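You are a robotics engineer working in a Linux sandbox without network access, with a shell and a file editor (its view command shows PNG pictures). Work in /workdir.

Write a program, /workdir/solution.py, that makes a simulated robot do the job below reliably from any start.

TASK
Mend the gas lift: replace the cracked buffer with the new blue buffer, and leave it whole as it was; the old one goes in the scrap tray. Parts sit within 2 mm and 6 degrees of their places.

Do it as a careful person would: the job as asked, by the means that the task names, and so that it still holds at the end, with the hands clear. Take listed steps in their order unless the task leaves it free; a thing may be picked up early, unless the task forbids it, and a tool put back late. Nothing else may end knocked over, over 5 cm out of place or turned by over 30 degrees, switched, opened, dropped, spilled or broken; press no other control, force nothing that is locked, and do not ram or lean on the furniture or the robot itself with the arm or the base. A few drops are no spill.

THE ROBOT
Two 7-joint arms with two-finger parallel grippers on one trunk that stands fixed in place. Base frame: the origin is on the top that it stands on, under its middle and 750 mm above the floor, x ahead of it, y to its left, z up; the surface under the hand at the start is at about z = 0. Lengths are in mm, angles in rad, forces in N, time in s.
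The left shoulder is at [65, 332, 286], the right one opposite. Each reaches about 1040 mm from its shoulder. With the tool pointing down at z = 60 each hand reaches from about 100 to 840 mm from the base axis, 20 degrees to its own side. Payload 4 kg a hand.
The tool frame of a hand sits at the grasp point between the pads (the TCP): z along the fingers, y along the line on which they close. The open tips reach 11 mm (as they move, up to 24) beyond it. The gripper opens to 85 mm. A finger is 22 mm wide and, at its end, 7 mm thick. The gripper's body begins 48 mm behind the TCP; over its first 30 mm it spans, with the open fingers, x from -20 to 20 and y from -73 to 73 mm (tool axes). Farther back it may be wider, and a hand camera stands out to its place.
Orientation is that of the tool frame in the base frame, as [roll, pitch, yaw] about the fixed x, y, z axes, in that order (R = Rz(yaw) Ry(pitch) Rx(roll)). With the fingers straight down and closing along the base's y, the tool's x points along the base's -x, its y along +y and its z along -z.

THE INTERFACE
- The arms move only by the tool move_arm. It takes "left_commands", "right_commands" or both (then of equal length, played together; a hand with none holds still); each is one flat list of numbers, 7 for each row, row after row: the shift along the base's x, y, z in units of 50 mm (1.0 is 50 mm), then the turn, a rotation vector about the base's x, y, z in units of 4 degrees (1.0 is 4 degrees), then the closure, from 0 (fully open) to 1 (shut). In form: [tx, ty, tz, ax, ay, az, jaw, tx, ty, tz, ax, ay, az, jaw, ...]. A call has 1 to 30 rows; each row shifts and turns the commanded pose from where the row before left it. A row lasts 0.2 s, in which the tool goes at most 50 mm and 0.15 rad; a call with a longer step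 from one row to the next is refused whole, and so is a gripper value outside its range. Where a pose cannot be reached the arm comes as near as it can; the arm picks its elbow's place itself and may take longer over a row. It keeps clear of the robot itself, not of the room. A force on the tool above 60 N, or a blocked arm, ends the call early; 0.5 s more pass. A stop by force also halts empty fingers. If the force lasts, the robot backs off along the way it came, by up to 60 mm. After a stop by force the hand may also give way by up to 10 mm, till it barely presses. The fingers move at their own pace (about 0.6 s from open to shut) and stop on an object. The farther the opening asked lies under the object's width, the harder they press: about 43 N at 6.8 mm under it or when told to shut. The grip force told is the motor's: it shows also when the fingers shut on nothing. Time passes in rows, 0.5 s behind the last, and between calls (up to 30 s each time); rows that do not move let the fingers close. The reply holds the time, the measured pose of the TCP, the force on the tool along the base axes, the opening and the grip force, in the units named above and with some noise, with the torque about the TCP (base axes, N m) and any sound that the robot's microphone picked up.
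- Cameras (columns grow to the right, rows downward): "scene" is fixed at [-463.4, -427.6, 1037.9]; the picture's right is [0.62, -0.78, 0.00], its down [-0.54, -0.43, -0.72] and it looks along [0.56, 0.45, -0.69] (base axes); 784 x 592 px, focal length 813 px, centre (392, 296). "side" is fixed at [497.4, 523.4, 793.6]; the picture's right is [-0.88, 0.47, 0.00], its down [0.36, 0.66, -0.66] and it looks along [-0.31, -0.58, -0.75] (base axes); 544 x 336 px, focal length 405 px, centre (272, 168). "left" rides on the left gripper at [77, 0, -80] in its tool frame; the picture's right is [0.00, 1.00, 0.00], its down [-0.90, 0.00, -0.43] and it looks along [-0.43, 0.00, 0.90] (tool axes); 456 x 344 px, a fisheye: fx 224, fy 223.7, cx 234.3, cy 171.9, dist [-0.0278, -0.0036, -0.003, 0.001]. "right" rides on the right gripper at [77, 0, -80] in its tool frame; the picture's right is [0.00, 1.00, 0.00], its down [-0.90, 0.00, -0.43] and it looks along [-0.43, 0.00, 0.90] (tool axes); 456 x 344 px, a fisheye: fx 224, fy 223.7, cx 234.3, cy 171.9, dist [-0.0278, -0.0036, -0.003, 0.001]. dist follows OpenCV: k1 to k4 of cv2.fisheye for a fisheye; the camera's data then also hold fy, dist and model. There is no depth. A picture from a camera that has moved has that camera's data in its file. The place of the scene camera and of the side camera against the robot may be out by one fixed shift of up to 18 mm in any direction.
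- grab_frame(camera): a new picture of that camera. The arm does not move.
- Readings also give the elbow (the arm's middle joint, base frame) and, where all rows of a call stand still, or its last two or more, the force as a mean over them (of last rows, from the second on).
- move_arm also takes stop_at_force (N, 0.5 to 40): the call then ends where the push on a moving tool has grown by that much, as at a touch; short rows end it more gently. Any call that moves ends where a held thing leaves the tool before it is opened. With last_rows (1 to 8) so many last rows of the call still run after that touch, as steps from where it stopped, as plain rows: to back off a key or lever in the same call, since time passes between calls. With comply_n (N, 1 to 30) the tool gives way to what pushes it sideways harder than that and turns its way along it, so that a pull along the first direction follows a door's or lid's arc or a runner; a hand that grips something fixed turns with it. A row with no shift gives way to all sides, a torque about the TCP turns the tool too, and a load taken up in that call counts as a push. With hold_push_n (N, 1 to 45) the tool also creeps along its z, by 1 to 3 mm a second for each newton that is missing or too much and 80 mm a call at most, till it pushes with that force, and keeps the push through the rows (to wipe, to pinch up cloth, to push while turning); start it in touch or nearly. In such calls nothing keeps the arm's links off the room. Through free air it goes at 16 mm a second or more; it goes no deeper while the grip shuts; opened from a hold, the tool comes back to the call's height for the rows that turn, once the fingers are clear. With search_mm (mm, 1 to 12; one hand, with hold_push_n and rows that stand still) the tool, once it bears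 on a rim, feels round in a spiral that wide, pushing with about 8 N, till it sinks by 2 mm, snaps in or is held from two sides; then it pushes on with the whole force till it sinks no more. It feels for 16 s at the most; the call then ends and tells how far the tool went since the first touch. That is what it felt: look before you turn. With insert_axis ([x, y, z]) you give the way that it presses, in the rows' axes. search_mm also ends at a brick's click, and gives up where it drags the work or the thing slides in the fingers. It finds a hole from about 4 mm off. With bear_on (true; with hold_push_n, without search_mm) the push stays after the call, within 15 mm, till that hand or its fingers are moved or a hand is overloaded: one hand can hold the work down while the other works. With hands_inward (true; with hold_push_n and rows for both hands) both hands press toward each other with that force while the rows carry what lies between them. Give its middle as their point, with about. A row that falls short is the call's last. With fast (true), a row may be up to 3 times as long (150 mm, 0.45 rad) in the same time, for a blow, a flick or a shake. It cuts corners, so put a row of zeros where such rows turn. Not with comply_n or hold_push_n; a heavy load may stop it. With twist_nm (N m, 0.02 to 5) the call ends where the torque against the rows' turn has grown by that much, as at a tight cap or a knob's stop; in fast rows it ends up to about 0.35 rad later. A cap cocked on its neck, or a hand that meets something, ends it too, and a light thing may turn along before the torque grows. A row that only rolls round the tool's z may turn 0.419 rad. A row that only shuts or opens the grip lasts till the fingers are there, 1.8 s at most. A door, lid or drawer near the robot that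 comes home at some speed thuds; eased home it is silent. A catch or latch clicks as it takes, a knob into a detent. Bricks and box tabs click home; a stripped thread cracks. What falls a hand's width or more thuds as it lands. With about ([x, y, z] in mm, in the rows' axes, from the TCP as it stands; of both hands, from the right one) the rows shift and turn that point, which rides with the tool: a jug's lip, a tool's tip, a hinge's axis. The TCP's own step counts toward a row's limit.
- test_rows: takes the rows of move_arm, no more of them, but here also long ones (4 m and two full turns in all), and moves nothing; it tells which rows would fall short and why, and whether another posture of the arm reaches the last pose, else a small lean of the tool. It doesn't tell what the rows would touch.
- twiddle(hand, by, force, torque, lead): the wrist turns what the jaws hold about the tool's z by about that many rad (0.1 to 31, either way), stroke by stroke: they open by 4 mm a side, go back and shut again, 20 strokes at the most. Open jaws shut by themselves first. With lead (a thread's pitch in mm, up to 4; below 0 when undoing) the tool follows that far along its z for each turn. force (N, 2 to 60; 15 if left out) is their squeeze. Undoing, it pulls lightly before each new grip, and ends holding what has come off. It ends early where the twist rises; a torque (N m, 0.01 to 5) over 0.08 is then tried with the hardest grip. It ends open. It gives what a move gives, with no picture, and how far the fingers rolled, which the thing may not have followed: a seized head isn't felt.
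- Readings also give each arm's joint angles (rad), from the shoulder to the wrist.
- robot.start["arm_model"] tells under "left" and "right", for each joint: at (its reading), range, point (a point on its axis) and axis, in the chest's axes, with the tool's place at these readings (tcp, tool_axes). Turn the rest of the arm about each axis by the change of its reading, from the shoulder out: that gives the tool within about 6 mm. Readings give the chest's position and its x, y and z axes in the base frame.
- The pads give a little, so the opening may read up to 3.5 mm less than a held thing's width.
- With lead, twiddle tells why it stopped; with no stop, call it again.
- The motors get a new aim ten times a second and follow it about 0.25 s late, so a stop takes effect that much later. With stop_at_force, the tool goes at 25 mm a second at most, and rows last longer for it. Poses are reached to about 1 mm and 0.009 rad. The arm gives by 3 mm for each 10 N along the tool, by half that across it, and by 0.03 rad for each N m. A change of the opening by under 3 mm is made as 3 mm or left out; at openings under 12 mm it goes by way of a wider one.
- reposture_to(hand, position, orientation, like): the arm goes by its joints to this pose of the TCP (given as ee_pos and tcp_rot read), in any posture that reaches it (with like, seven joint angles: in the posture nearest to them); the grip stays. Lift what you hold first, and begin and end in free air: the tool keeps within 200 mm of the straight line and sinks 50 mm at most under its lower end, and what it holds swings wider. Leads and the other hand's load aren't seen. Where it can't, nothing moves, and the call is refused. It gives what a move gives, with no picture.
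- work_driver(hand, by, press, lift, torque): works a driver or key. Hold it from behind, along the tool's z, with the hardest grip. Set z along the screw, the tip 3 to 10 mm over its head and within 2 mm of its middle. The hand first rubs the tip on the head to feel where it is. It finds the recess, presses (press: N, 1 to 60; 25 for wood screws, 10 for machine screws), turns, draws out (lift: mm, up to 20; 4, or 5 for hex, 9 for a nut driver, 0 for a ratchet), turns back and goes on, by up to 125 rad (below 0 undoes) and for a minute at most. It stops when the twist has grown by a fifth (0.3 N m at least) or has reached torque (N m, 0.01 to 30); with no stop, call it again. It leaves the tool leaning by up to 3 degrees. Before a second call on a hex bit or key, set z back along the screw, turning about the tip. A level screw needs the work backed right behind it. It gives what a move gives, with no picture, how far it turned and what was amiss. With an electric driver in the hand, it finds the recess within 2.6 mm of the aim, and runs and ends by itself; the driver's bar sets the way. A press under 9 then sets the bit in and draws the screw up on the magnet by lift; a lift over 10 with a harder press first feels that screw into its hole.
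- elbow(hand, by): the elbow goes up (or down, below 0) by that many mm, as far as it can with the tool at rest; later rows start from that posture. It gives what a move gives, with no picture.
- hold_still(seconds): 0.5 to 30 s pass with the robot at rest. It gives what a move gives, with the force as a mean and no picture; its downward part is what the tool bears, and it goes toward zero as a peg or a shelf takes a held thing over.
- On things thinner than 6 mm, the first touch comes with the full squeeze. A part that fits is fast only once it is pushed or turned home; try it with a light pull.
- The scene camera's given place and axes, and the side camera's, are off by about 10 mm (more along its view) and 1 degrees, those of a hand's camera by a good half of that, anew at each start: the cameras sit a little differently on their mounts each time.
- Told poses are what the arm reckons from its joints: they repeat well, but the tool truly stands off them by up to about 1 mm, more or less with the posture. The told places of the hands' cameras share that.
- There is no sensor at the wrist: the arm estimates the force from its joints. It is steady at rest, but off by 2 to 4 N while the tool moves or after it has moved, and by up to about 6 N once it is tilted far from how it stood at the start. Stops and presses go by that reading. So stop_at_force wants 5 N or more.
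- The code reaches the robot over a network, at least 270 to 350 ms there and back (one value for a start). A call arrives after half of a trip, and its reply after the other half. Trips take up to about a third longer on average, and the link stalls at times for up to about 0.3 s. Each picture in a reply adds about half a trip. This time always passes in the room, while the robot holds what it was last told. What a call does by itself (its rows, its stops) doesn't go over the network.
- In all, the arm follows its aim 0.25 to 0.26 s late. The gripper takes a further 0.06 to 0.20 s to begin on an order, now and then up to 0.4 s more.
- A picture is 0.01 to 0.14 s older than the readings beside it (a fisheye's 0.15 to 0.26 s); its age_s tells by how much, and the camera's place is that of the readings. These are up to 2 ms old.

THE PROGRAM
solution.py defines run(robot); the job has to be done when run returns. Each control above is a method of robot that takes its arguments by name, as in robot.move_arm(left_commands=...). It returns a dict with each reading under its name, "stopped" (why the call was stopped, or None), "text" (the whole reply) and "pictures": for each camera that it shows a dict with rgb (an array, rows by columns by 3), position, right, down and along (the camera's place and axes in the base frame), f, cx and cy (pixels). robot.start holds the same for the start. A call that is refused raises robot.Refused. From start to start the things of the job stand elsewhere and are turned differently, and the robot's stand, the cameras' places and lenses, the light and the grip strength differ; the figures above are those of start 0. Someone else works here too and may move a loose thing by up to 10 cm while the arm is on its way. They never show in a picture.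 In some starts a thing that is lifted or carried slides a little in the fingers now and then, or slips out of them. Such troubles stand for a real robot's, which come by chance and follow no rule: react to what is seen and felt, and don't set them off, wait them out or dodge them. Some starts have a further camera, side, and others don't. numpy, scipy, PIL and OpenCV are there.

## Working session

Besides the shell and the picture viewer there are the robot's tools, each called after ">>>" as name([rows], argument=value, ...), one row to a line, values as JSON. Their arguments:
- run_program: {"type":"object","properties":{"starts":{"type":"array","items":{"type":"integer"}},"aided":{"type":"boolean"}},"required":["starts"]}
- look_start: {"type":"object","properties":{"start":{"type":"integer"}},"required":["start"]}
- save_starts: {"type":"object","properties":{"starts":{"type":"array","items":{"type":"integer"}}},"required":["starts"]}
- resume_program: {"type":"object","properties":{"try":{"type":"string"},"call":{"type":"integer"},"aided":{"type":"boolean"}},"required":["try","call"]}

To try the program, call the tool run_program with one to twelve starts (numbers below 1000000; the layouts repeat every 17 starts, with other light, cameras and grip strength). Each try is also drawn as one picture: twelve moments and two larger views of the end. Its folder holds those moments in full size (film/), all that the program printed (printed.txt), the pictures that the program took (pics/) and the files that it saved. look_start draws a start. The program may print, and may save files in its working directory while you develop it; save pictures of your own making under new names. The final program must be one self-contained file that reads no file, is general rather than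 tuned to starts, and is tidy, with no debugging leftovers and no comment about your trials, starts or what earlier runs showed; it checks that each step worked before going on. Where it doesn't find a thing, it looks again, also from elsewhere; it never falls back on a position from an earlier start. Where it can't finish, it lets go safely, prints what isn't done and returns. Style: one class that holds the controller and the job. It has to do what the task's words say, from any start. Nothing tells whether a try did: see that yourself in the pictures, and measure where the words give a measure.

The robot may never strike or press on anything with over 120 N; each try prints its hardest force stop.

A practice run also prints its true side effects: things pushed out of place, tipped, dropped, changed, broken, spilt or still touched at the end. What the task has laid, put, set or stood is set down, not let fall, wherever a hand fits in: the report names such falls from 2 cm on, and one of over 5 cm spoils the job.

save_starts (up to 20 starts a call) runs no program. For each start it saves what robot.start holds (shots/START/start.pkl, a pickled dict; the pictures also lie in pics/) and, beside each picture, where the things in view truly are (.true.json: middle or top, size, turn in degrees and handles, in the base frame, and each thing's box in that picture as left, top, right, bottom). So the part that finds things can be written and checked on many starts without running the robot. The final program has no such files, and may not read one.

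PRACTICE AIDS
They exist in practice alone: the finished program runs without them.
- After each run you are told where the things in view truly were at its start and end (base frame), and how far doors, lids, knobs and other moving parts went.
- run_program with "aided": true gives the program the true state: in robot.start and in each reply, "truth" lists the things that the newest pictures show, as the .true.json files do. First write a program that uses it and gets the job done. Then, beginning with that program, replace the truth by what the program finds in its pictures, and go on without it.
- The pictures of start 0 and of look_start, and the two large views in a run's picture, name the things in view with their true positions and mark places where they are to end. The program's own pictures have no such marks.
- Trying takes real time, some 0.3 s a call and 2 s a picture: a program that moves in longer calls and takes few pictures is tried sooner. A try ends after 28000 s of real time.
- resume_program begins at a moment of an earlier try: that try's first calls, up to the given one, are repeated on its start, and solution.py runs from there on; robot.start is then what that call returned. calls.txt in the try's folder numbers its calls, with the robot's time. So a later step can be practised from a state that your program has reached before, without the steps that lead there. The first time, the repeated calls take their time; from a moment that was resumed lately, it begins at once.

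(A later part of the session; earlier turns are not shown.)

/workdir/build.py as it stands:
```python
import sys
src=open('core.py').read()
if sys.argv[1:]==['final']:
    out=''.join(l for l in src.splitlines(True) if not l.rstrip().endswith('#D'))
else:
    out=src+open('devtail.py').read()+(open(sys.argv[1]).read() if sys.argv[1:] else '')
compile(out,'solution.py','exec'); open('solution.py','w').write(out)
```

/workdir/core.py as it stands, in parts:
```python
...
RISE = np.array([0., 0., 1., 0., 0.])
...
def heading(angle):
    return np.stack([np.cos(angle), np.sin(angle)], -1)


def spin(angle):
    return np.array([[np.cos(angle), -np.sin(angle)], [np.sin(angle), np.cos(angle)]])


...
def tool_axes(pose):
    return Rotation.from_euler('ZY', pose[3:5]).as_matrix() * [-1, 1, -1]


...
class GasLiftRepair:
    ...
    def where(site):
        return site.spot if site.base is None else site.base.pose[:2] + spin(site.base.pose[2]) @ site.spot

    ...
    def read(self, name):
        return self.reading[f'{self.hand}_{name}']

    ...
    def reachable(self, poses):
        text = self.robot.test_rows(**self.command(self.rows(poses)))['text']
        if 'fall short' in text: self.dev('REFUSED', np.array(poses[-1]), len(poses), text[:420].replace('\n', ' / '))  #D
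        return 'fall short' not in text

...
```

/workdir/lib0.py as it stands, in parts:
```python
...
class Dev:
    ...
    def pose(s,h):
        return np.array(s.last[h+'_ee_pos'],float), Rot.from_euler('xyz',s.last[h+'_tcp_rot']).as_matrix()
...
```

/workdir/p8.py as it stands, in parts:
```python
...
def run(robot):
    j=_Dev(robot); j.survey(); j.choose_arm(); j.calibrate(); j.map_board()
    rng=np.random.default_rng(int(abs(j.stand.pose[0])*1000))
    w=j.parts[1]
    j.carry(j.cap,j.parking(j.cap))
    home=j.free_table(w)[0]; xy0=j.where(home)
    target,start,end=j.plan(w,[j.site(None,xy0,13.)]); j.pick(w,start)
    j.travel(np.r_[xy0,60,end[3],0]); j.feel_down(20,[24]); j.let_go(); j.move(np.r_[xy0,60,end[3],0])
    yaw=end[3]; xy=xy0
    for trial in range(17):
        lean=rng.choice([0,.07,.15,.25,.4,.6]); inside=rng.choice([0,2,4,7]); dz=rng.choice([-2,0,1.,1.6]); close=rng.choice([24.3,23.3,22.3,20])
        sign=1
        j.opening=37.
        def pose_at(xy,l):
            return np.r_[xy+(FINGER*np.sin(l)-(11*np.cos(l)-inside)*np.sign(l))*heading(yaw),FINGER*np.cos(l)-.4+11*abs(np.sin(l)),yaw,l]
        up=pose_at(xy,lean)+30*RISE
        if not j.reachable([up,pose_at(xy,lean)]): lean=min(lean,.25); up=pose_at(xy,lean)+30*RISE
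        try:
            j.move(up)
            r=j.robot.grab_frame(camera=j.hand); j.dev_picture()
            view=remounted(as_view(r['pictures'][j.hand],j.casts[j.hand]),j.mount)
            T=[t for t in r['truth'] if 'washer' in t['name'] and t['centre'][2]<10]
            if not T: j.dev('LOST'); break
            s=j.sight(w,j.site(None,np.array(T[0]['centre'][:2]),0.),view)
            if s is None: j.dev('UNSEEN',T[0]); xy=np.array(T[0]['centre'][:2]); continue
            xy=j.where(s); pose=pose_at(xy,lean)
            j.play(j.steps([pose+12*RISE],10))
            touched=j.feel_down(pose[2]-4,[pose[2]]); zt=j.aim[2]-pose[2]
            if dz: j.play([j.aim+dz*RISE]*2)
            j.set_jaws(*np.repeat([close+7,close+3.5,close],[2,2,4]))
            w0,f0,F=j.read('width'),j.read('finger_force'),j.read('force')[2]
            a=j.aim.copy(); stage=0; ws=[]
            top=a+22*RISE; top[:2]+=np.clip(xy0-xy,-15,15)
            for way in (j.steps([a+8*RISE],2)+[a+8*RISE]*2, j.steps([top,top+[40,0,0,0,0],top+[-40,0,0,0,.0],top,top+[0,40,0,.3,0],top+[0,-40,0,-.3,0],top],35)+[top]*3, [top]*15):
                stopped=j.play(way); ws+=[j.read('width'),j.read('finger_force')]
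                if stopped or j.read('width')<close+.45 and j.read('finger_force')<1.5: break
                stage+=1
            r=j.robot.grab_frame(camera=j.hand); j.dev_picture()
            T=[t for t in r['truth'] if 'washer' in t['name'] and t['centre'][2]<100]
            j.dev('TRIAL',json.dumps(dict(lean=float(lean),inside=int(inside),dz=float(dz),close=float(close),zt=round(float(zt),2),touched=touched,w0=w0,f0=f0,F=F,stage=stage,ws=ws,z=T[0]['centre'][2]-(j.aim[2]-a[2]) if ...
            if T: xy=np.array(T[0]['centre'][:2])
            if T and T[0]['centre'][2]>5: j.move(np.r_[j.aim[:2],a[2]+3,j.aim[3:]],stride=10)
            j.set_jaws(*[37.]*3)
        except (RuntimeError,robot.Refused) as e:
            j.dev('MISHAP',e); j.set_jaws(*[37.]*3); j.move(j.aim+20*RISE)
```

```bash
cd /workdir && cat > t10.py <<'E'
import glob,json,sys,numpy as np,collections
R=[]
for f in sorted(glob.glob(f'runs/{sys.argv[1]}_*/log.txt')):
    for l in open(f):
        if 'TRIAL' in l: d=json.loads(l.split('TRIAL ')[1]); d['run']=f.split('/')[1]; R.append(d)
        elif any(k in l for k in ('MISHAP','UNSEEN','LOST')): print(f.split('/')[1],l[:120].strip())
print(len(R),sum(r['up'] for r in R))
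def tab(a,b):
    A=sorted({r[a] for r in R}); B=sorted({r[b] for r in R}); print(a,'\\',b,B)
    for x in A: print('  ',x,['%d/%d'%(sum(r['up'] for r in R if r[a]==x and r[b]==y),sum(1 for r in R if r[a]==x and r[b]==y)) for y in B])
K=sys.argv[2:]
for k in K[1:]: tab(K[0],k)
tab(K[2],K[3]); tab(K[1],K[3]); tab(K[1],K[2])
for x in sorted({r[K[0]] for r in R}): print(x,np.round(np.percentile([r['zt'] for r in R if r[K[0]]==x],[10,50,90]),2), collections.Counter(r['stage'] for r in R if r[K[0]]==x and not r['up']))
E
python3 t10.py 034 lean inside dz close
```

```text
034_start15 276 c145 p26 MISHAP the arm was stopped: stopped in row 5 (right hand): the held thing left the tool; the commanded pose
170 34
lean \ inside [0, 2, 4, 7]
   0.0 ['0/8', '0/8', '0/4', '0/9']
   0.07 ['0/3', '0/8', '0/5', '0/10']
   0.15 ['2/4', '4/7', '5/14', '0/6']
   0.25 ['3/5', '4/5', '6/16', '0/9']
   0.4 ['5/7', '1/5', '1/5', '0/6']
   0.6 ['2/3', '1/7', '0/11', '0/5']
lean \ dz [-2.0, 0.0, 1.0, 1.6]
   0.0 ['0/7', '0/4', '0/10', '0/8']
   0.07 ['0/2', '0/8', '0/8', '0/8']
   0.15 ['2/7', '3/7', '4/9', '2/8']
   0.25 ['4/9', '3/12', '6/10', '0/4']
   0.4 ['1/4', '1/3', '3/7', '2/9']
   0.6 ['1/5', '1/10', '1/4', '0/7']
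lean \ close [20.0, 22.3, 23.3, 24.3]
   0.0 ['0/7', '0/9', '0/9', '0/4']
   0.07 ['0/7', '0/6', '0/3', '0/10']
   0.15 ['2/7', '2/5', '1/10', '6/9']
   0.25 ['4/10', '3/5', '3/9', '3/11']
   0.4 ['2/8', '1/5', '1/4', '3/6']
   0.6 ['1/7', '0/10', '0/2', '2/7']
dz \ close [20.0, 22.3, 23.3, 24.3]
   -2.0 ['6/14', '0/6', '1/7', '1/7']
   0.0 ['0/10', '2/11', '1/10', '5/13']
   1.0 ['3/10', '3/11', '3/12', '5/15']
   1.6 ['0/12', '1/12', '0/8', '3/12']
inside \ close [20.0, 22.3, 23.3, 24.3]
   0 ['4/9', '1/8', '2/6', '5/7']
   2 ['3/13', '2/10', '2/8', '3/9']
   4 ['2/13', '3/13', '1/12', '6/17']
   7 ['0/11', '0/9', '0/11', '0/14']
inside \ dz [-2.0, 0.0, 1.0, 1.6]
   0 ['2/7', '2/4', '7/14', '1/5']
   2 ['3/7', '1/14', '5/10', '1/9']
   4 ['3/15', '5/16', '2/9', '2/15']
   7 ['0/5', '0/10', '0/15', '0/15']
0.0 [-4.   -0.8  -0.58] Counter({0: 23, 3: 6})
0.07 [-4.   -0.96 -0.51] Counter({0: 23, 3: 3})
0.15 [-4.   -0.77 -0.57] Counter({0: 15, 3: 4, 1: 1})
0.25 [-4.   -0.78 -0.42] Counter({0: 17, 3: 3, 2: 1, 1: 1})
0.4 [-4.   -0.79 -0.21] Counter({0: 12, 3: 3, 1: 1})
0.6 [-4.   -0.72 -0.07] Counter({0: 18, 3: 4, 1: 1})
```

```bash
cd /workdir && python3 - <<'E'
import glob,json
R=[]
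for f in sorted(glob.glob('runs/034_*/log.txt')):
    for l in open(f):
        if 'TRIAL' in l: d=json.loads(l.split('TRIAL ')[1]); d['run']=f.split('/')[1][9:]; R.append(d)
for r in sorted(R,key=lambda r:(r['inside'],r['lean'],r['dz'])):
    if r['lean']>.1 and r['inside']<=2 or r['up']: print(r['run'],r['inside'],r['lean'],'dz',r['dz'],'cl',r['close'],'zt',r['zt'],'w',r['w0'],r['f0'],'F',r['F'],r['ws'][:2],r['ws'][-2:],'UP' if r['up'] else '--',r['stage'],round(r['z'],1) if r['up'] else '',r['tilt'])
E
```

```text
15 0 0.15 dz 0.0 cl 24.3 zt -1.07 w 25.2 2.3 F 2.2 [25.2, 3.1] [25.2, 2.9] UP 3 1.0 0
1 0 0.15 dz 1.0 cl 24.3 zt -0.57 w 25.2 2.2 F 0.1 [25.2, 2.3] [25.2, 1.9] UP 3 1.0 0
12 0 0.15 dz 1.0 cl 23.3 zt -0.67 w 23.5 0.0 F -0.2 [23.5, 0.0] [23.5, 0.0] -- 0  0
9 0 0.15 dz 1.6 cl 23.3 zt -0.17 w 19.6 0.1 F -0.9 [22.8, 0.2] [22.8, 0.2] -- 0  0
10 0 0.25 dz -2.0 cl 20.0 zt -0.58 w 25.2 22.0 F 5.9 [25.2, 21.6] [25.2, 22.2] UP 3 -2.0 1
0 0 0.25 dz 1.0 cl 24.3 zt -4.0 w 24.0 0.0 F -0.7 [24.0, 0.1] [24.0, 0.1] -- 0  0
3 0 0.25 dz 1.0 cl 20.0 zt -4.0 w 25.2 22.8 F 6.3 [25.2, 23.5] [25.2, 23.0] UP 3 -2.0 0
5 0 0.25 dz 1.0 cl 23.3 zt -4.0 w 25.2 16.5 F 4.8 [25.2, 16.8] [25.2, 16.2] UP 3 -1.0 0
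8 0 0.25 dz 1.0 cl 24.3 zt -4.0 w 24.5 0.2 F 1.6 [24.5, 0.1] [24.5, 0.1] -- 0  0
5 0 0.4 dz -2.0 cl 23.3 zt -4.0 w 25.2 49.1 F 12.0 [25.2, 17.7] [23.5, 0.1] -- 1  0
10 0 0.4 dz 0.0 cl 22.3 zt -0.19 w 25.2 17.0 F 3.4 [25.2, 17.7] [25.2, 17.5] UP 3 0.0 0
1 0 0.4 dz 1.0 cl 20.0 zt -0.39 w 25.2 21.6 F 1.6 [25.2, 21.6] [25.2, 21.6] UP 3 1.0 0
12 0 0.4 dz 1.0 cl 22.3 zt -0.69 w 22.4 0.6 F 1.0 [22.1, 0.0] [22.1, 0.0] -- 0  0
3 0 0.4 dz 1.0 cl 24.3 zt -0.79 w 25.2 0.3 F 1.4 [25.2, 1.3] [25.2, 0.7] UP 3 1.0 0
5 0 0.4 dz 1.0 cl 23.3 zt -4.0 w 25.2 16.5 F 6.3 [25.2, 16.8] [25.2, 17.1] UP 3 -2.0 0
9 0 0.4 dz 1.6 cl 24.3 zt -0.09 w 25.2 0.5 F 0.7 [25.2, 0.0] [25.2, 0.8] UP 3 1.0 0
0 0 0.6 dz -2.0 cl 20.0 zt -0.82 w 18.4 1.3 F 2.4 [20.8, 0.2] [20.8, 0.0] -- 3  0
9 0 0.6 dz -2.0 cl 20.0 zt -0.02 w 25.2 21.5 F 8.6 [25.2, 21.7] [25.2, 21.1] UP 3 -2.0 0
15 0 0.6 dz 1.0 cl 24.3 zt -4.0 w 24.8 1.8 F 0.9 [24.8, 2.0] [24.8, 2.2] UP 3 -2.0 1
1 2 0.15 dz -2.0 cl 23.3 zt -0.67 w 25.2 18.0 F 7.7 [25.2, 18.4] [25.2, 18.0] UP 3 -2.0 0
12 2 0.15 dz 0.0 cl 23.3 zt -4.0 w 25.5 17.2 F 8.2 [14.0, 0.0] [14.0, 0.0] -- 0  0
4 2 0.15 dz 1.0 cl 20.0 zt -0.67 w 25.2 20.7 F 0.9 [25.2, 20.7] [24.8, 19.9] UP 3 1.0 2
5 2 0.15 dz 1.0 cl 22.3 zt -4.0 w 24.8 21.0 F 4.7 [24.8, 21.1] [24.8, 20.6] UP 3 -2.0 1
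10 2 0.15 dz 1.6 cl 20.0 zt -0.57 w 18.4 0.1 F 2.0 [18.4, 0.0] [18.4, 0.0] -- 0  0
12 2 0.15 dz 1.6 cl 22.3 zt -0.77 w 21.6 0.1 F 2.1 [21.6, 0.0] [21.6, 0.0] -- 0  0
3 2 0.15 dz 1.6 cl 24.3 zt -0.87 w 24.8 1.1 F 0.7 [24.8, 1.3] [25.2, 1.3] UP 3 2.0 0
9 2 0.25 dz -2.0 cl 20.0 zt -0.38 w 25.2 21.6 F 6.2 [25.2, 21.7] [25.2, 21.4] UP 3 -2.0 0
4 2 0.25 dz 0.0 cl 20.0 zt -0.58 w 25.2 20.7 F 4.1 [25.2, 21.1] [20.0, 0.1] -- 1  0
1 2 0.25 dz 1.0 cl 24.3 zt -0.48 w 25.2 0.4 F 0.4 [25.2, 0.8] [25.2, 0.6] UP 3 1.0 0
3 2 0.25 dz 1.0 cl 23.3 zt -0.78 w 25.2 16.7 F 0.6 [25.2, 16.4] [25.2, 16.6] UP 3 1.0 1
4 2 0.25 dz 1.0 cl 22.3 zt -0.88 w 25.2 18.1 F -0.7 [25.2, 17.7] [25.2, 18.0] UP 3 -0.0 0
0 2 0.4 dz -2.0 cl 22.3 zt -4.0 w 18.8 0.0 F 1.4 [22.1, 0.1] [22.1, 0.1] -- 0  0
10 2 0.4 dz -2.0 cl 20.0 zt -4.0 w 24.8 22.8 F 14.1 [24.8, 21.7] [24.8, 22.2] UP 3 -6.0 1
0 2 0.4 dz 0.0 cl 20.0 zt -0.79 w 18.8 0.5 F 3.7 [18.8, 0.1] [18.8, 0.1] -- 0  0
8 2 0.4 dz 0.0 cl 20.0 zt -0.79 w 20.0 0.2 F 5.7 [20.0, 0.0] [20.0, 0.0] -- 0  0
3 2 0.4 dz 1.6 cl 20.0 zt -0.99 w 19.6 0.0 F 0.2 [19.6, 0.1] [19.6, 0.1] -- 0  0
0 2 0.6 dz 0.0 cl 22.3 zt -4.0 w 22.8 9.1 F 6.9 [19.6, 0.0] [19.6, 0.0] -- 0  0
10 2 0.6 dz 0.0 cl 24.3 zt -0.22 w 25.2 7.5 F 2.0 [25.2, 7.6] [25.2, 7.4] UP 3 0.0 0
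12 2 0.6 dz 0.0 cl 22.3 zt -0.42 w 21.6 0.1 F 1.4 [21.6, 0.1] [21.6, 0.1] -- 0  0
15 2 0.6 dz 0.0 cl 20.0 zt -1.12 w 18.8 0.0 F 5.2 [18.8, 0.1] [18.8, 0.1] -- 0  0
5 2 0.6 dz 0.0 cl 20.0 zt -4.0 w 20.4 0.1 F 6.4 [20.4, 0.0] [20.4, 0.0] -- 0  0
9 2 0.6 dz 1.0 cl 23.3 zt 0.08 w 24.8 3.1 F 0.8 [23.6, 0.1] [23.6, 0.1] -- 0  0
1 2 0.6 dz 1.6 cl 23.3 zt -4.0 w 23.6 0.2 F 2.8 [23.6, 0.0] [23.6, 0.0] -- 0  0
9 4 0.15 dz -2.0 cl 20.0 zt -0.27 w 25.2 22.1 F 6.5 [25.2, 21.6] [25.2, 22.0] UP 3 -2.0 0
10 4 0.15 dz 0.0 cl 24.3 zt -0.57 w 24.8 5.0 F 3.6 [24.8, 5.0] [24.8, 5.2] UP 3 0.0 0
9 4 0.15 dz 0.0 cl 24.3 zt -0.27 w 25.2 2.6 F 1.1 [25.2, 2.8] [25.2, 2.4] UP 3 1.0 0
4 4 0.15 dz 1.0 cl 24.3 zt -0.77 w 25.2 1.3 F 0.2 [25.2, 1.1] [25.2, 1.4] UP 3 1.0 0
1 4 0.15 dz 1.6 cl 22.3 zt -0.67 w 24.8 17.3 F 0.7 [24.8, 17.4] [24.8, 17.3] UP 3 1.0 1
1 4 0.25 dz -2.0 cl 24.3 zt -0.68 w 24.8 1.1 F 1.7 [24.8, 1.5] [24.8, 1.4] UP 3 1.0 0
3 4 0.25 dz -2.0 cl 20.0 zt -0.78 w 24.8 18.9 F 5.9 [24.8, 19.3] [24.8, 19.1] UP 3 -2.0 0
0 4 0.25 dz 0.0 cl 23.3 zt -4.0 w 24.8 4.0 F 0.9 [24.8, 3.0] [24.8, 3.9] UP 3 1.0 0
1 4 0.25 dz 0.0 cl 24.3 zt -0.38 w 24.8 5.0 F 3.8 [24.8, 4.9] [24.8, 4.8] UP 3 -0.0 0
15 4 0.25 dz 0.0 cl 22.3 zt -4.0 w 24.8 17.2 F 7.4 [24.8, 16.5] [24.4, 16.3] UP 3 -2.0 0
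10 4 0.25 dz 1.0 cl 22.3 zt -0.58 w 24.8 16.9 F -0.3 [24.8, 16.5] [24.8, 16.0] UP 3 1.0 0
1 4 0.4 dz 1.6 cl 24.3 zt -0.49 w 24.5 1.7 F 1.1 [24.5, 1.7] [24.5, 1.2] UP 1 2.0 0
```

```bash
cd /workdir && python3 - <<'E'
s=open('p8.py').read()
s=s.replace("lean=rng.choice([0,.07,.15,.25,.4,.6]); inside=rng.choice([0,2,4,7]); dz=rng.choice([-2,0,1.,1.6]); close=rng.choice([24.3,23.3,22.3,20])",
"lean=rng.choice([.12,.2,.3]); inside=rng.choice([-5,-3.5,-2,-.5,1,2.5]); dz=rng.choice([-1.5,0,1.]); close=rng.choice([24.3,22.3,20]); side=rng.choice([-1.2,0,1.2]); lean*=np.sign((j.stand.pose[:2]-xy)@-heading(yaw))*-1")
s=s.replace("xy=j.where(s); pose=pose_at(xy,lean)","xy=j.where(s); pose=pose_at(xy+side*heading(yaw+np.pi/2),lean); verr=(xy-T[0]['centre'][:2])@spin(yaw)")
s=s.replace("            a=j.aim.copy();","            roll=float(Rotation.from_euler('xyz',j.read('tcp_rot')).as_matrix()[2,1]); perr=(j.read('ee_pos')-pose[:3])[:2]@spin(yaw)\n            a=j.aim.copy();")
s=s.replace("dict(lean=float(lean),inside=int(inside),","dict(sign=float(np.sign(lean)),side=float(side),roll=round(roll,4),verr=verr.round(2).tolist(),perr=perr.round(2).tolist(),moved=((T[0]['centre'][:2]-xy)@spin(yaw)).round(1).tolist() if T else None,lean=abs(float(lean)),inside=float(inside),")
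s=s.replace("if not j.reachable([up,pose_at(xy,lean)]): lean=min(lean,.25); up=pose_at(xy,lean)+30*RISE","if not j.reachable([up,pose_at(xy,lean)]): lean=-lean; up=pose_at(xy,lean)+30*RISE")
s=s.replace("top+[40,0,0,0,0],top+[-40,0,0,0,.0],top,top+[0,40,0,.3,0],top+[0,-40,0,-.3,0],top]","top+[20,0,0,0,0],top+[-20,0,0,0,.0],top,top+[0,20,0,.2,0],top+[0,-20,0,-.2,0],top]").replace("[top]*15","[top]*10").replace("range(17)","range(19)")
open('p8.py','w').write(s)
E
python3 -c "
from core import *
print(tool_axes(np.array([0,0,0,0,.3])))"; python3 build.py p8.py
```

```text
[[-0.95533649  0.         -0.29552021]
 [-0.          1.         -0.        ]
 [ 0.29552021  0.         -0.95533649]]
```

```bash
cd /workdir && sed -i 's/@-heading(yaw))\*-1/@-heading(yaw))/' p8.py && grep -c '@-heading(yaw))' p8.py && python3 build.py p8.py
```

```text
1
```

>>> run_program(starts=[0,8,12,13,17,25,29,9], aided=true)

```text
start 0: the program ran to its end; ended at 514 s after 288 calls; force stops 0; side effects: none; picture: runs/035_start0/film.png
truly, at the start (base frame, mm): gas lift stand middle [309.0, 57.0, 105.0], turned -92.0 degrees; blue buffer middle [189.0, -187.0, 18.0], turned 158.0 degrees; outer tube middle [309.0, 57.0, 130.0], turned -92.0 degrees; thrust washer middle [309.0, 57.0, 197.0], turned -92.0 degrees; retaining cap middle [309.0, 57.0, 206.0], turned -92.0 degrees; scrap top [188.0, 229.0, 4.0], turned -104.0 degrees; gas lift leaflet middle [530.0, -26.0, 133.0], turned -100.0 degrees; peg board middle [253.0, -142.0, 13.0], turned -89.0 degrees
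truly, at the end (base frame, mm): gas lift stand middle [309.0, 57.0, 105.0], turned -92.0 degrees; blue buffer middle [189.0, -187.0, 18.0], turned 158.0 degrees; outer tube middle [309.0, 57.0, 130.0], turned -92.0 degrees; thrust washer middle [348.0, 217.0, 1.0], turned -92.0 degrees; retaining cap middle [308.0, -201.0, 16.0], turned -93.0 degrees; scrap top [188.0, 229.0, 4.0], turned -104.0 degrees; scrap tray middle [188.0, 229.0, 15.0], turned -104.0 degrees; gas lift leaflet middle [530.0, -26.0, 133.0], turned -100.0 degrees; peg board middle [253.0, -142.0, 13.0], turned -89.0 degrees; orange work t-shirt middle [133.0, 642.0, 44.0], its own corners (two of the hem, then the upper outer ends) [[141.0, 548.0, 3.0], [115.0, 652.0, 2.0], [261.0, 561.0, 12.0], [73.0, 573.0, 1.0]], the middle of its top edge [165.0, 752.0, 5.0], 12% lying open

start 8: the program ran to its end; ended at 479 s after 272 calls; force stops 1, the hardest at 60 N; side effects: none; picture: runs/035_start8/film.png
truly, at the start (base frame, mm): gas lift stand middle [348.0, 111.0, 105.0], turned -110.0 degrees; blue buffer middle [284.0, -134.0, 18.0], turned -118.0 degrees; outer tube middle [348.0, 111.0, 130.0], turned -110.0 degrees; thrust washer middle [348.0, 111.0, 197.0], turned -110.0 degrees; retaining cap middle [348.0, 111.0, 206.0], turned -110.0 degrees; scrap top [208.0, 286.0, 4.0], turned -95.0 degrees
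truly, at the end (base frame, mm): gas lift stand middle [348.0, 111.0, 105.0], turned -110.0 degrees; blue buffer middle [284.0, -134.0, 18.0], turned -118.0 degrees; outer tube middle [348.0, 111.0, 130.0], turned -110.0 degrees; thrust washer middle [188.0, 141.0, 1.0], turned -67.0 degrees; retaining cap middle [369.0, -142.0, 16.0], turned -110.0 degrees; scrap top [208.0, 286.0, 4.0], turned -95.0 degrees; scrap tray middle [208.0, 286.0, 15.0], turned -95.0 degrees; peg board middle [299.0, -91.0, 13.0], turned -90.0 degrees; gas lift leaflet middle [609.0, 190.0, 133.0], turned -91.0 degrees

start 12: the program ran to its end; ended at 422 s after 254 calls; force stops 0; side effects: none; picture: runs/035_start12/film.png
truly, at the start (base frame, mm): gas lift stand middle [297.0, -301.0, 105.0], turned -40.0 degrees; blue buffer middle [493.0, -527.0, 18.0], turned 5.0 degrees; outer tube middle [297.0, -301.0, 130.0], turned -40.0 degrees; thrust washer middle [297.0, -301.0, 197.0], turned -40.0 degrees; retaining cap middle [297.0, -301.0, 206.0], turned -40.0 degrees; scrap top [160.0, -211.0, 4.0], turned -47.0 degrees; gas lift leaflet middle [649.0, -149.0, 133.0], turned -43.0 degrees
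truly, at the end (base frame, mm): gas lift stand middle [297.0, -301.0, 105.0], turned -40.0 degrees; blue buffer middle [493.0, -527.0, 18.0], turned 5.0 degrees; outer tube middle [297.0, -301.0, 130.0], turned -40.0 degrees; thrust washer middle [377.0, -634.0, 1.0], turned -34.0 degrees; retaining cap middle [541.0, -408.0, 16.0], turned -40.0 degrees; scrap top [160.0, -211.0, 4.0], turned -47.0 degrees; peg board middle [460.0, -438.0, 13.0], turned -33.0 degrees; stool cover middle [709.0, -750.0, 22.0], its own corners [[610.0, -801.0, 1.0], [755.0, -813.0, 7.0], [739.0, -758.0, 60.0], [679.0, -590.0, 1.0]], 25% lying open

start 13: the program ran to its end; ended at 473 s after 267 calls; force stops 0; side effects: none; picture: runs/035_start13/film.png
truly, at the start (base frame, mm): gas lift stand middle [303.0, 297.0, 105.0], turned -121.0 degrees; blue buffer middle [114.0, 84.0, 18.0], turned -51.0 degrees; outer tube middle [303.0, 297.0, 130.0], turned -121.0 degrees; thrust washer middle [303.0, 297.0, 197.0], turned -121.0 degrees; retaining cap middle [303.0, 297.0, 206.0], turned -121.0 degrees; scrap top [457.0, 367.0, 4.0], turned -133.0 degrees; gas lift leaflet middle [575.0, 85.0, 133.0], turned -126.0 degrees
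truly, at the end (base frame, mm): gas lift stand middle [303.0, 297.0, 105.0], turned -121.0 degrees; blue buffer middle [114.0, 84.0, 18.0], turned -51.0 degrees; outer tube middle [303.0, 297.0, 130.0], turned -120.0 degrees; thrust washer middle [341.0, 478.0, 1.0], turned -142.0 degrees; retaining cap middle [206.0, 6.0, 16.0], turned -119.0 degrees; scrap top [457.0, 367.0, 4.0], turned -133.0 degrees; scrap tray middle [457.0, 367.0, 15.0], turned -133.0 degrees; peg board middle [186.0, 104.0, 13.0], turned -123.0 degrees; orange work t-shirt middle [689.0, 714.0, 44.0], its own corners (two of the hem, then the upper outer ends) [[628.0, 642.0, 3.0], [683.0, 734.0, 2.0], [723.0, 566.0, 12.0], [598.0, 707.0, 1.0]], the middle of its top edge [789.0, 769.0, 5.0], 12% lying open

start 17: the program ran to its end; ended at 406 s after 256 calls; force stops 0; side effects: none; picture: runs/035_start17/film.png
truly, at the start (base frame, mm): gas lift stand middle [309.0, 57.0, 105.0], turned -92.0 degrees; blue buffer middle [189.0, -187.0, 18.0], turned 158.0 degrees; outer tube middle [309.0, 57.0, 130.0], turned -92.0 degrees; thrust washer middle [309.0, 57.0, 197.0], turned -92.0 degrees; retaining cap middle [309.0, 57.0, 206.0], turned -92.0 degrees; scrap top [188.0, 229.0, 4.0], turned -104.0 degrees; gas lift leaflet middle [530.0, -26.0, 133.0], turned -100.0 degrees; peg board middle [253.0, -142.0, 13.0], turned -89.0 degrees
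truly, at the end (base frame, mm): gas lift stand middle [309.0, 58.0, 105.0], turned -92.0 degrees; blue buffer middle [189.0, -187.0, 18.0], turned 158.0 degrees; outer tube middle [309.0, 57.0, 130.0], turned -92.0 degrees; thrust washer middle [352.0, 243.0, 1.0], turned -90.0 degrees; retaining cap middle [197.0, -90.0, 16.0], turned -87.0 degrees; scrap top [188.0, 229.0, 4.0], turned -104.0 degrees; scrap tray middle [188.0, 229.0, 15.0], turned -104.0 degrees; gas lift leaflet middle [530.0, -26.0, 133.0], turned -100.0 degrees; peg board middle [253.0, -142.0, 13.0], turned -89.0 degrees; orange work t-shirt middle [133.0, 642.0, 44.0], its own corners (two of the hem, then the upper outer ends) [[141.0, 548.0, 3.0], [115.0, 652.0, 2.0], [261.0, 561.0, 12.0], [73.0, 573.0, 1.0]], the middle of its top edge [165.0, 752.0, 5.0], 12% lying open

start 25: the program ran to its end; ended at 455 s after 263 calls; force stops 0; side effects: none; picture: runs/035_start25/film.png
truly, at the start (base frame, mm): gas lift stand middle [348.0, 111.0, 105.0], turned -110.0 degrees; blue buffer middle [284.0, -134.0, 18.0], turned -118.0 degrees; outer tube middle [348.0, 111.0, 130.0], turned -110.0 degrees; thrust washer middle [348.0, 111.0, 197.0], turned -110.0 degrees; retaining cap middle [348.0, 111.0, 206.0], turned -110.0 degrees; scrap top [208.0, 286.0, 4.0], turned -95.0 degrees; gas lift leaflet middle [609.0, 190.0, 133.0], turned -91.0 degrees; peg board middle [299.0, -91.0, 13.0], turned -90.0 degrees
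truly, at the end (base frame, mm): gas lift stand middle [348.0, 111.0, 105.0], turned -110.0 degrees; blue buffer middle [284.0, -134.0, 18.0], turned -118.0 degrees; outer tube middle [348.0, 111.0, 130.0], turned -110.0 degrees; thrust washer middle [164.0, 139.0, 1.0], turned -86.0 degrees; retaining cap middle [360.0, -151.0, 16.0], turned -111.0 degrees; scrap top [208.0, 286.0, 4.0], turned -95.0 degrees; scrap tray middle [208.0, 286.0, 15.0], turned -95.0 degrees; peg board middle [299.0, -91.0, 13.0], turned -90.0 degrees; gas lift leaflet middle [609.0, 190.0, 133.0], turned -91.0 degrees

start 29: the program ran to its end; ended at 492 s after 284 calls; force stops 1, the hardest at 60 N; side effects: none; picture: runs/035_start29/film.png
truly, at the start (base frame, mm): gas lift stand middle [297.0, -301.0, 105.0], turned -40.0 degrees; blue buffer middle [493.0, -527.0, 18.0], turned 5.0 degrees; outer tube middle [297.0, -301.0, 130.0], turned -40.0 degrees; thrust washer middle [297.0, -301.0, 197.0], turned -40.0 degrees; retaining cap middle [297.0, -301.0, 206.0], turned -40.0 degrees; scrap top [160.0, -211.0, 4.0], turned -47.0 degrees
truly, at the end (base frame, mm): gas lift stand middle [297.0, -301.0, 105.0], turned -40.0 degrees; blue buffer middle [493.0, -527.0, 18.0], turned 5.0 degrees; outer tube middle [297.0, -301.0, 130.0], turned -40.0 degrees; thrust washer middle [307.0, -92.0, 1.0], turned -32.0 degrees; retaining cap middle [369.0, -451.0, 16.0], turned -40.0 degrees; scrap top [160.0, -211.0, 4.0], turned -47.0 degrees; scrap tray middle [160.0, -211.0, 15.0], turned -47.0 degrees; gas lift leaflet middle [649.0, -149.0, 133.0], turned -43.0 degrees; peg board middle [460.0, -438.0, 13.0], turned -33.0 degrees

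start 9: the program ran to its end; ended at 505 s after 277 calls; force stops 0; side effects: none; picture: runs/035_start9/film.png
truly, at the start (base frame, mm): gas lift stand middle [290.0, -85.0, 105.0], turned -109.0 degrees; blue buffer middle [275.0, -348.0, 18.0], turned 137.0 degrees; outer tube middle [290.0, -85.0, 130.0], turned -109.0 degrees; thrust washer middle [290.0, -85.0, 197.0], turned -109.0 degrees; retaining cap middle [290.0, -85.0, 206.0], turned -109.0 degrees; scrap top [271.0, 88.0, 4.0], turned -90.0 degrees; gas lift leaflet middle [582.0, -21.0, 133.0], turned -88.0 degrees; scrap tray middle [271.0, 88.0, 15.0], turned -90.0 degrees
truly, at the end (base frame, mm): gas lift stand middle [291.0, -85.0, 105.0], turned -109.0 degrees; blue buffer middle [275.0, -348.0, 18.0], turned 137.0 degrees; outer tube middle [290.0, -85.0, 130.0], turned -109.0 degrees; thrust washer middle [104.0, -127.0, 1.0], turned -120.0 degrees; retaining cap middle [242.0, -223.0, 16.0], turned -108.0 degrees; scrap top [271.0, 88.0, 4.0], turned -90.0 degrees; peg board middle [310.0, -293.0, 13.0], turned -91.0 degrees; scrap tray middle [271.0, 88.0, 15.0], turned -90.0 degrees
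```

```bash
cd /workdir && python3 t10.py 035 inside lean dz close side sign | cut -c1-200; python3 - <<'E'
import glob,json,numpy as np
for f in sorted(glob.glob('runs/035_*/log.txt')):
    R=[json.loads(l.split('TRIAL ')[1]) for l in open(f) if 'TRIAL' in l]
    print(f.split('/')[1],sum(r['up'] for r in R),len(R),'verr',np.mean([r['verr'] for r in R],0).round(2),'perr',np.mean([r['perr'] for r in R],0).round(2),'roll',np.percentile([r['roll'] for r in R],[10,50,90]).round(4),' '.join('%g%s'%(r['inside'],'+' if r['up'] else '_') for r in sorted(R,key=lambda r:r['inside'])))
E
grep -h "TEXT" runs/035_start8/log.txt runs/035_start29/log.txt | grep -v -E "rose by|grew|touch|left the tool" | cut -c1-200 | head
```

```text
035_start0 187 c103 p18 MISHAP the arm was stopped: stopped in row 4 (right hand): the held thing left the tool; the commanded pose
152 33
inside \ lean [0.12, 0.2, 0.3]
   -5.0 ['0/9', '2/13', '1/5']
   -3.5 ['0/2', '1/4', '0/5']
   -2.0 ['2/8', '2/11', '0/12']
   -0.5 ['1/6', '3/5', '5/15']
   1.0 ['4/10', '4/5', '1/10']
   2.5 ['2/8', '3/12', '2/12']
inside \ dz [-1.5, 0.0, 1.0]
   -5.0 ['1/6', '1/9', '1/12']
   -3.5 ['0/3', '1/4', '0/4']
   -2.0 ['2/12', '0/6', '2/13']
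   -0.5 ['5/10', '1/6', '3/10']
   1.0 ['0/4', '2/5', '7/16']
   2.5 ['2/8', '3/9', '2/15']
inside \ close [20.0, 22.3, 24.3]
   -5.0 ['0/5', '2/12', '1/10']
   -3.5 ['0/5', '0/2', '1/4']
   -2.0 ['3/16', '0/6', '1/9']
   -0.5 ['2/8', '4/8', '3/10']
   1.0 ['3/8', '2/5', '4/12']
   2.5 ['2/12', '1/8', '4/12']
inside \ side [-1.2, 0.0, 1.2]
   -5.0 ['1/10', '0/10', '2/7']
   -3.5 ['1/4', '0/2', '0/5']
   -2.0 ['0/5', '1/10', '3/16']
   -0.5 ['6/12', '3/6', '0/8']
   1.0 ['6/8', '1/8', '2/9']
   2.5 ['3/9', '4/12', '0/11']
inside \ sign [-1.0, 1.0]
   -5.0 ['3/21', '0/6']
   -3.5 ['1/11', '0/0']
   -2.0 ['4/29', '0/2']
   -0.5 ['9/23', '0/3']
   1.0 ['8/21', '1/4']
   2.5 ['7/28', '0/4']
dz \ close [20.0, 22.3, 24.3]
   -1.5 ['3/15', '3/9', '4/19']
   0.0 ['1/11', '2/11', '5/17']
   1.0 ['6/28', '4/21', '5/21']
lean \ close [20.0, 22.3, 24.3]
   0.12 ['4/12', '1/13', '4/18']
   0.2 ['4/20', '5/13', '6/17']
   0.3 ['2/22', '3/15', '4/22']
lean \ dz [-1.5, 0.0, 1.0]
   0.12 ['4/16', '1/5', '4/22']
   0.2 ['3/17', '6/17', '6/16']
   0.3 ['3/10', '1/17', '5/32']
-5.0 [-4.   -4.   -0.41] Counter({0: 17, 3: 7})
-3.5 [-4.   -0.94 -0.58] Counter({3: 5, 0: 5})
-2.0 [-4.   -0.74 -0.38] Counter({0: 25, 3: 1, 1: 1})
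-0.5 [-4.   -0.71 -0.44] Counter({0: 15, 3: 2})
1.0 [-4.   -0.78 -0.39] Counter({0: 14, 3: 1, 1: 1})
2.5 [-4.   -0.68 -0.29] Counter({0: 21, 3: 4})
035_start0 7 19 verr [ 0.49 -0.34] perr [0.33 0.99] roll [-0.0016  0.0004  0.0063] -5_ -5+ -3.5_ -3.5_ -3.5_ -2+ -2_ -2_ -2_ -0.5_ -0.5_ -0.5_ 1+ 1+ 1+ 2.5_ 2.5+ 2.5_ 2.5+
035_start12 1 19 verr [ 0.51 -0.2 ] perr [-0.31 -0.54] roll [-0.0034 -0.0016  0.0008] -5_ -5_ -5_ -3.5_ -2_ -2_ -2_ -0.5_ -0.5+ -0.5_ 1_ 1_ 1_ 1_ 1_ 2.5_ 2.5_ 2.5_ 2.5_
035_start13 4 19 verr [ 0.88 -0.44] perr [-0.63  0.2 ] roll [-0.0016  0.0006  0.002 ] -5_ -5_ -3.5_ -3.5+ -3.5_ -2_ -2_ -2_ -2_ -0.5_ -0.5_ -0.5+ 1_ 1_ 2.5+ 2.5+ 2.5_ 2.5_ 2.5_
035_start17 1 19 verr [0.65 0.93] perr [0.56 1.16] roll [0.0016 0.0035 0.0083] -5_ -5_ -5_ -5_ -5_ -5_ -2_ -2_ -0.5_ -0.5_ -0.5_ 1_ 1_ 1_ 1+ 2.5_ 2.5_ 2.5_ 2.5_
035_start25 2 19 verr [ 1.34 -0.57] perr [-0.05  0.69] roll [-0.0016 -0.0006  0.0016] -5_ -5_ -5_ -5_ -5_ -3.5_ -3.5_ -2_ -2_ -2_ -2_ -2_ 1+ 1_ 1+ 1_ 2.5_ 2.5_ 2.5_
035_start29 8 19 verr [ 0.94 -0.19] perr [0.13 0.29] roll [-0.0015 -0.0004  0.002 ] -5_ -5_ -5_ -2_ -2_ -2+ -2_ -0.5+ -0.5+ -0.5+ -0.5+ 1_ 1_ 1+ 1+ 2.5_ 2.5_ 2.5_ 2.5+
035_start8 3 19 verr [0.82 0.32] perr [-0.39  0.9 ] roll [-0.0006  0.0015  0.0076] -5+ -5_ -5_ -5+ -5_ -3.5_ -2_ -2_ -0.5_ -0.5_ -0.5+ -0.5_ -0.5_ -0.5_ 1_ 1_ 2.5_ 2.5_ 2.5_
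035_start9 7 19 verr [-0.03 -0.13] perr [-0.06 -0.52] roll [-0.0035 -0.0015 -0.0002] -5_ -3.5_ -2+ -2+ -2_ -2_ -2_ -2_ -2_ -0.5_ -0.5_ -0.5+ -0.5+ 1+ 2.5+ 2.5+ 2.5_ 2.5_ 2.5_
68 c42 p9 TEXT heard: pop
171 c95 p17 TEXT stopped in row 3 (right hand): the force on the tool passed its limit at 60 N (the readings are from after the stop); the commanded pose is now the measured one
67 c42 p9 TEXT heard: pop
122 c72 p13 TEXT stopped in row 8 (right hand): the force on the tool passed its limit at 60 N (the readings are from after the stop); the commanded pose is now the measured one
```

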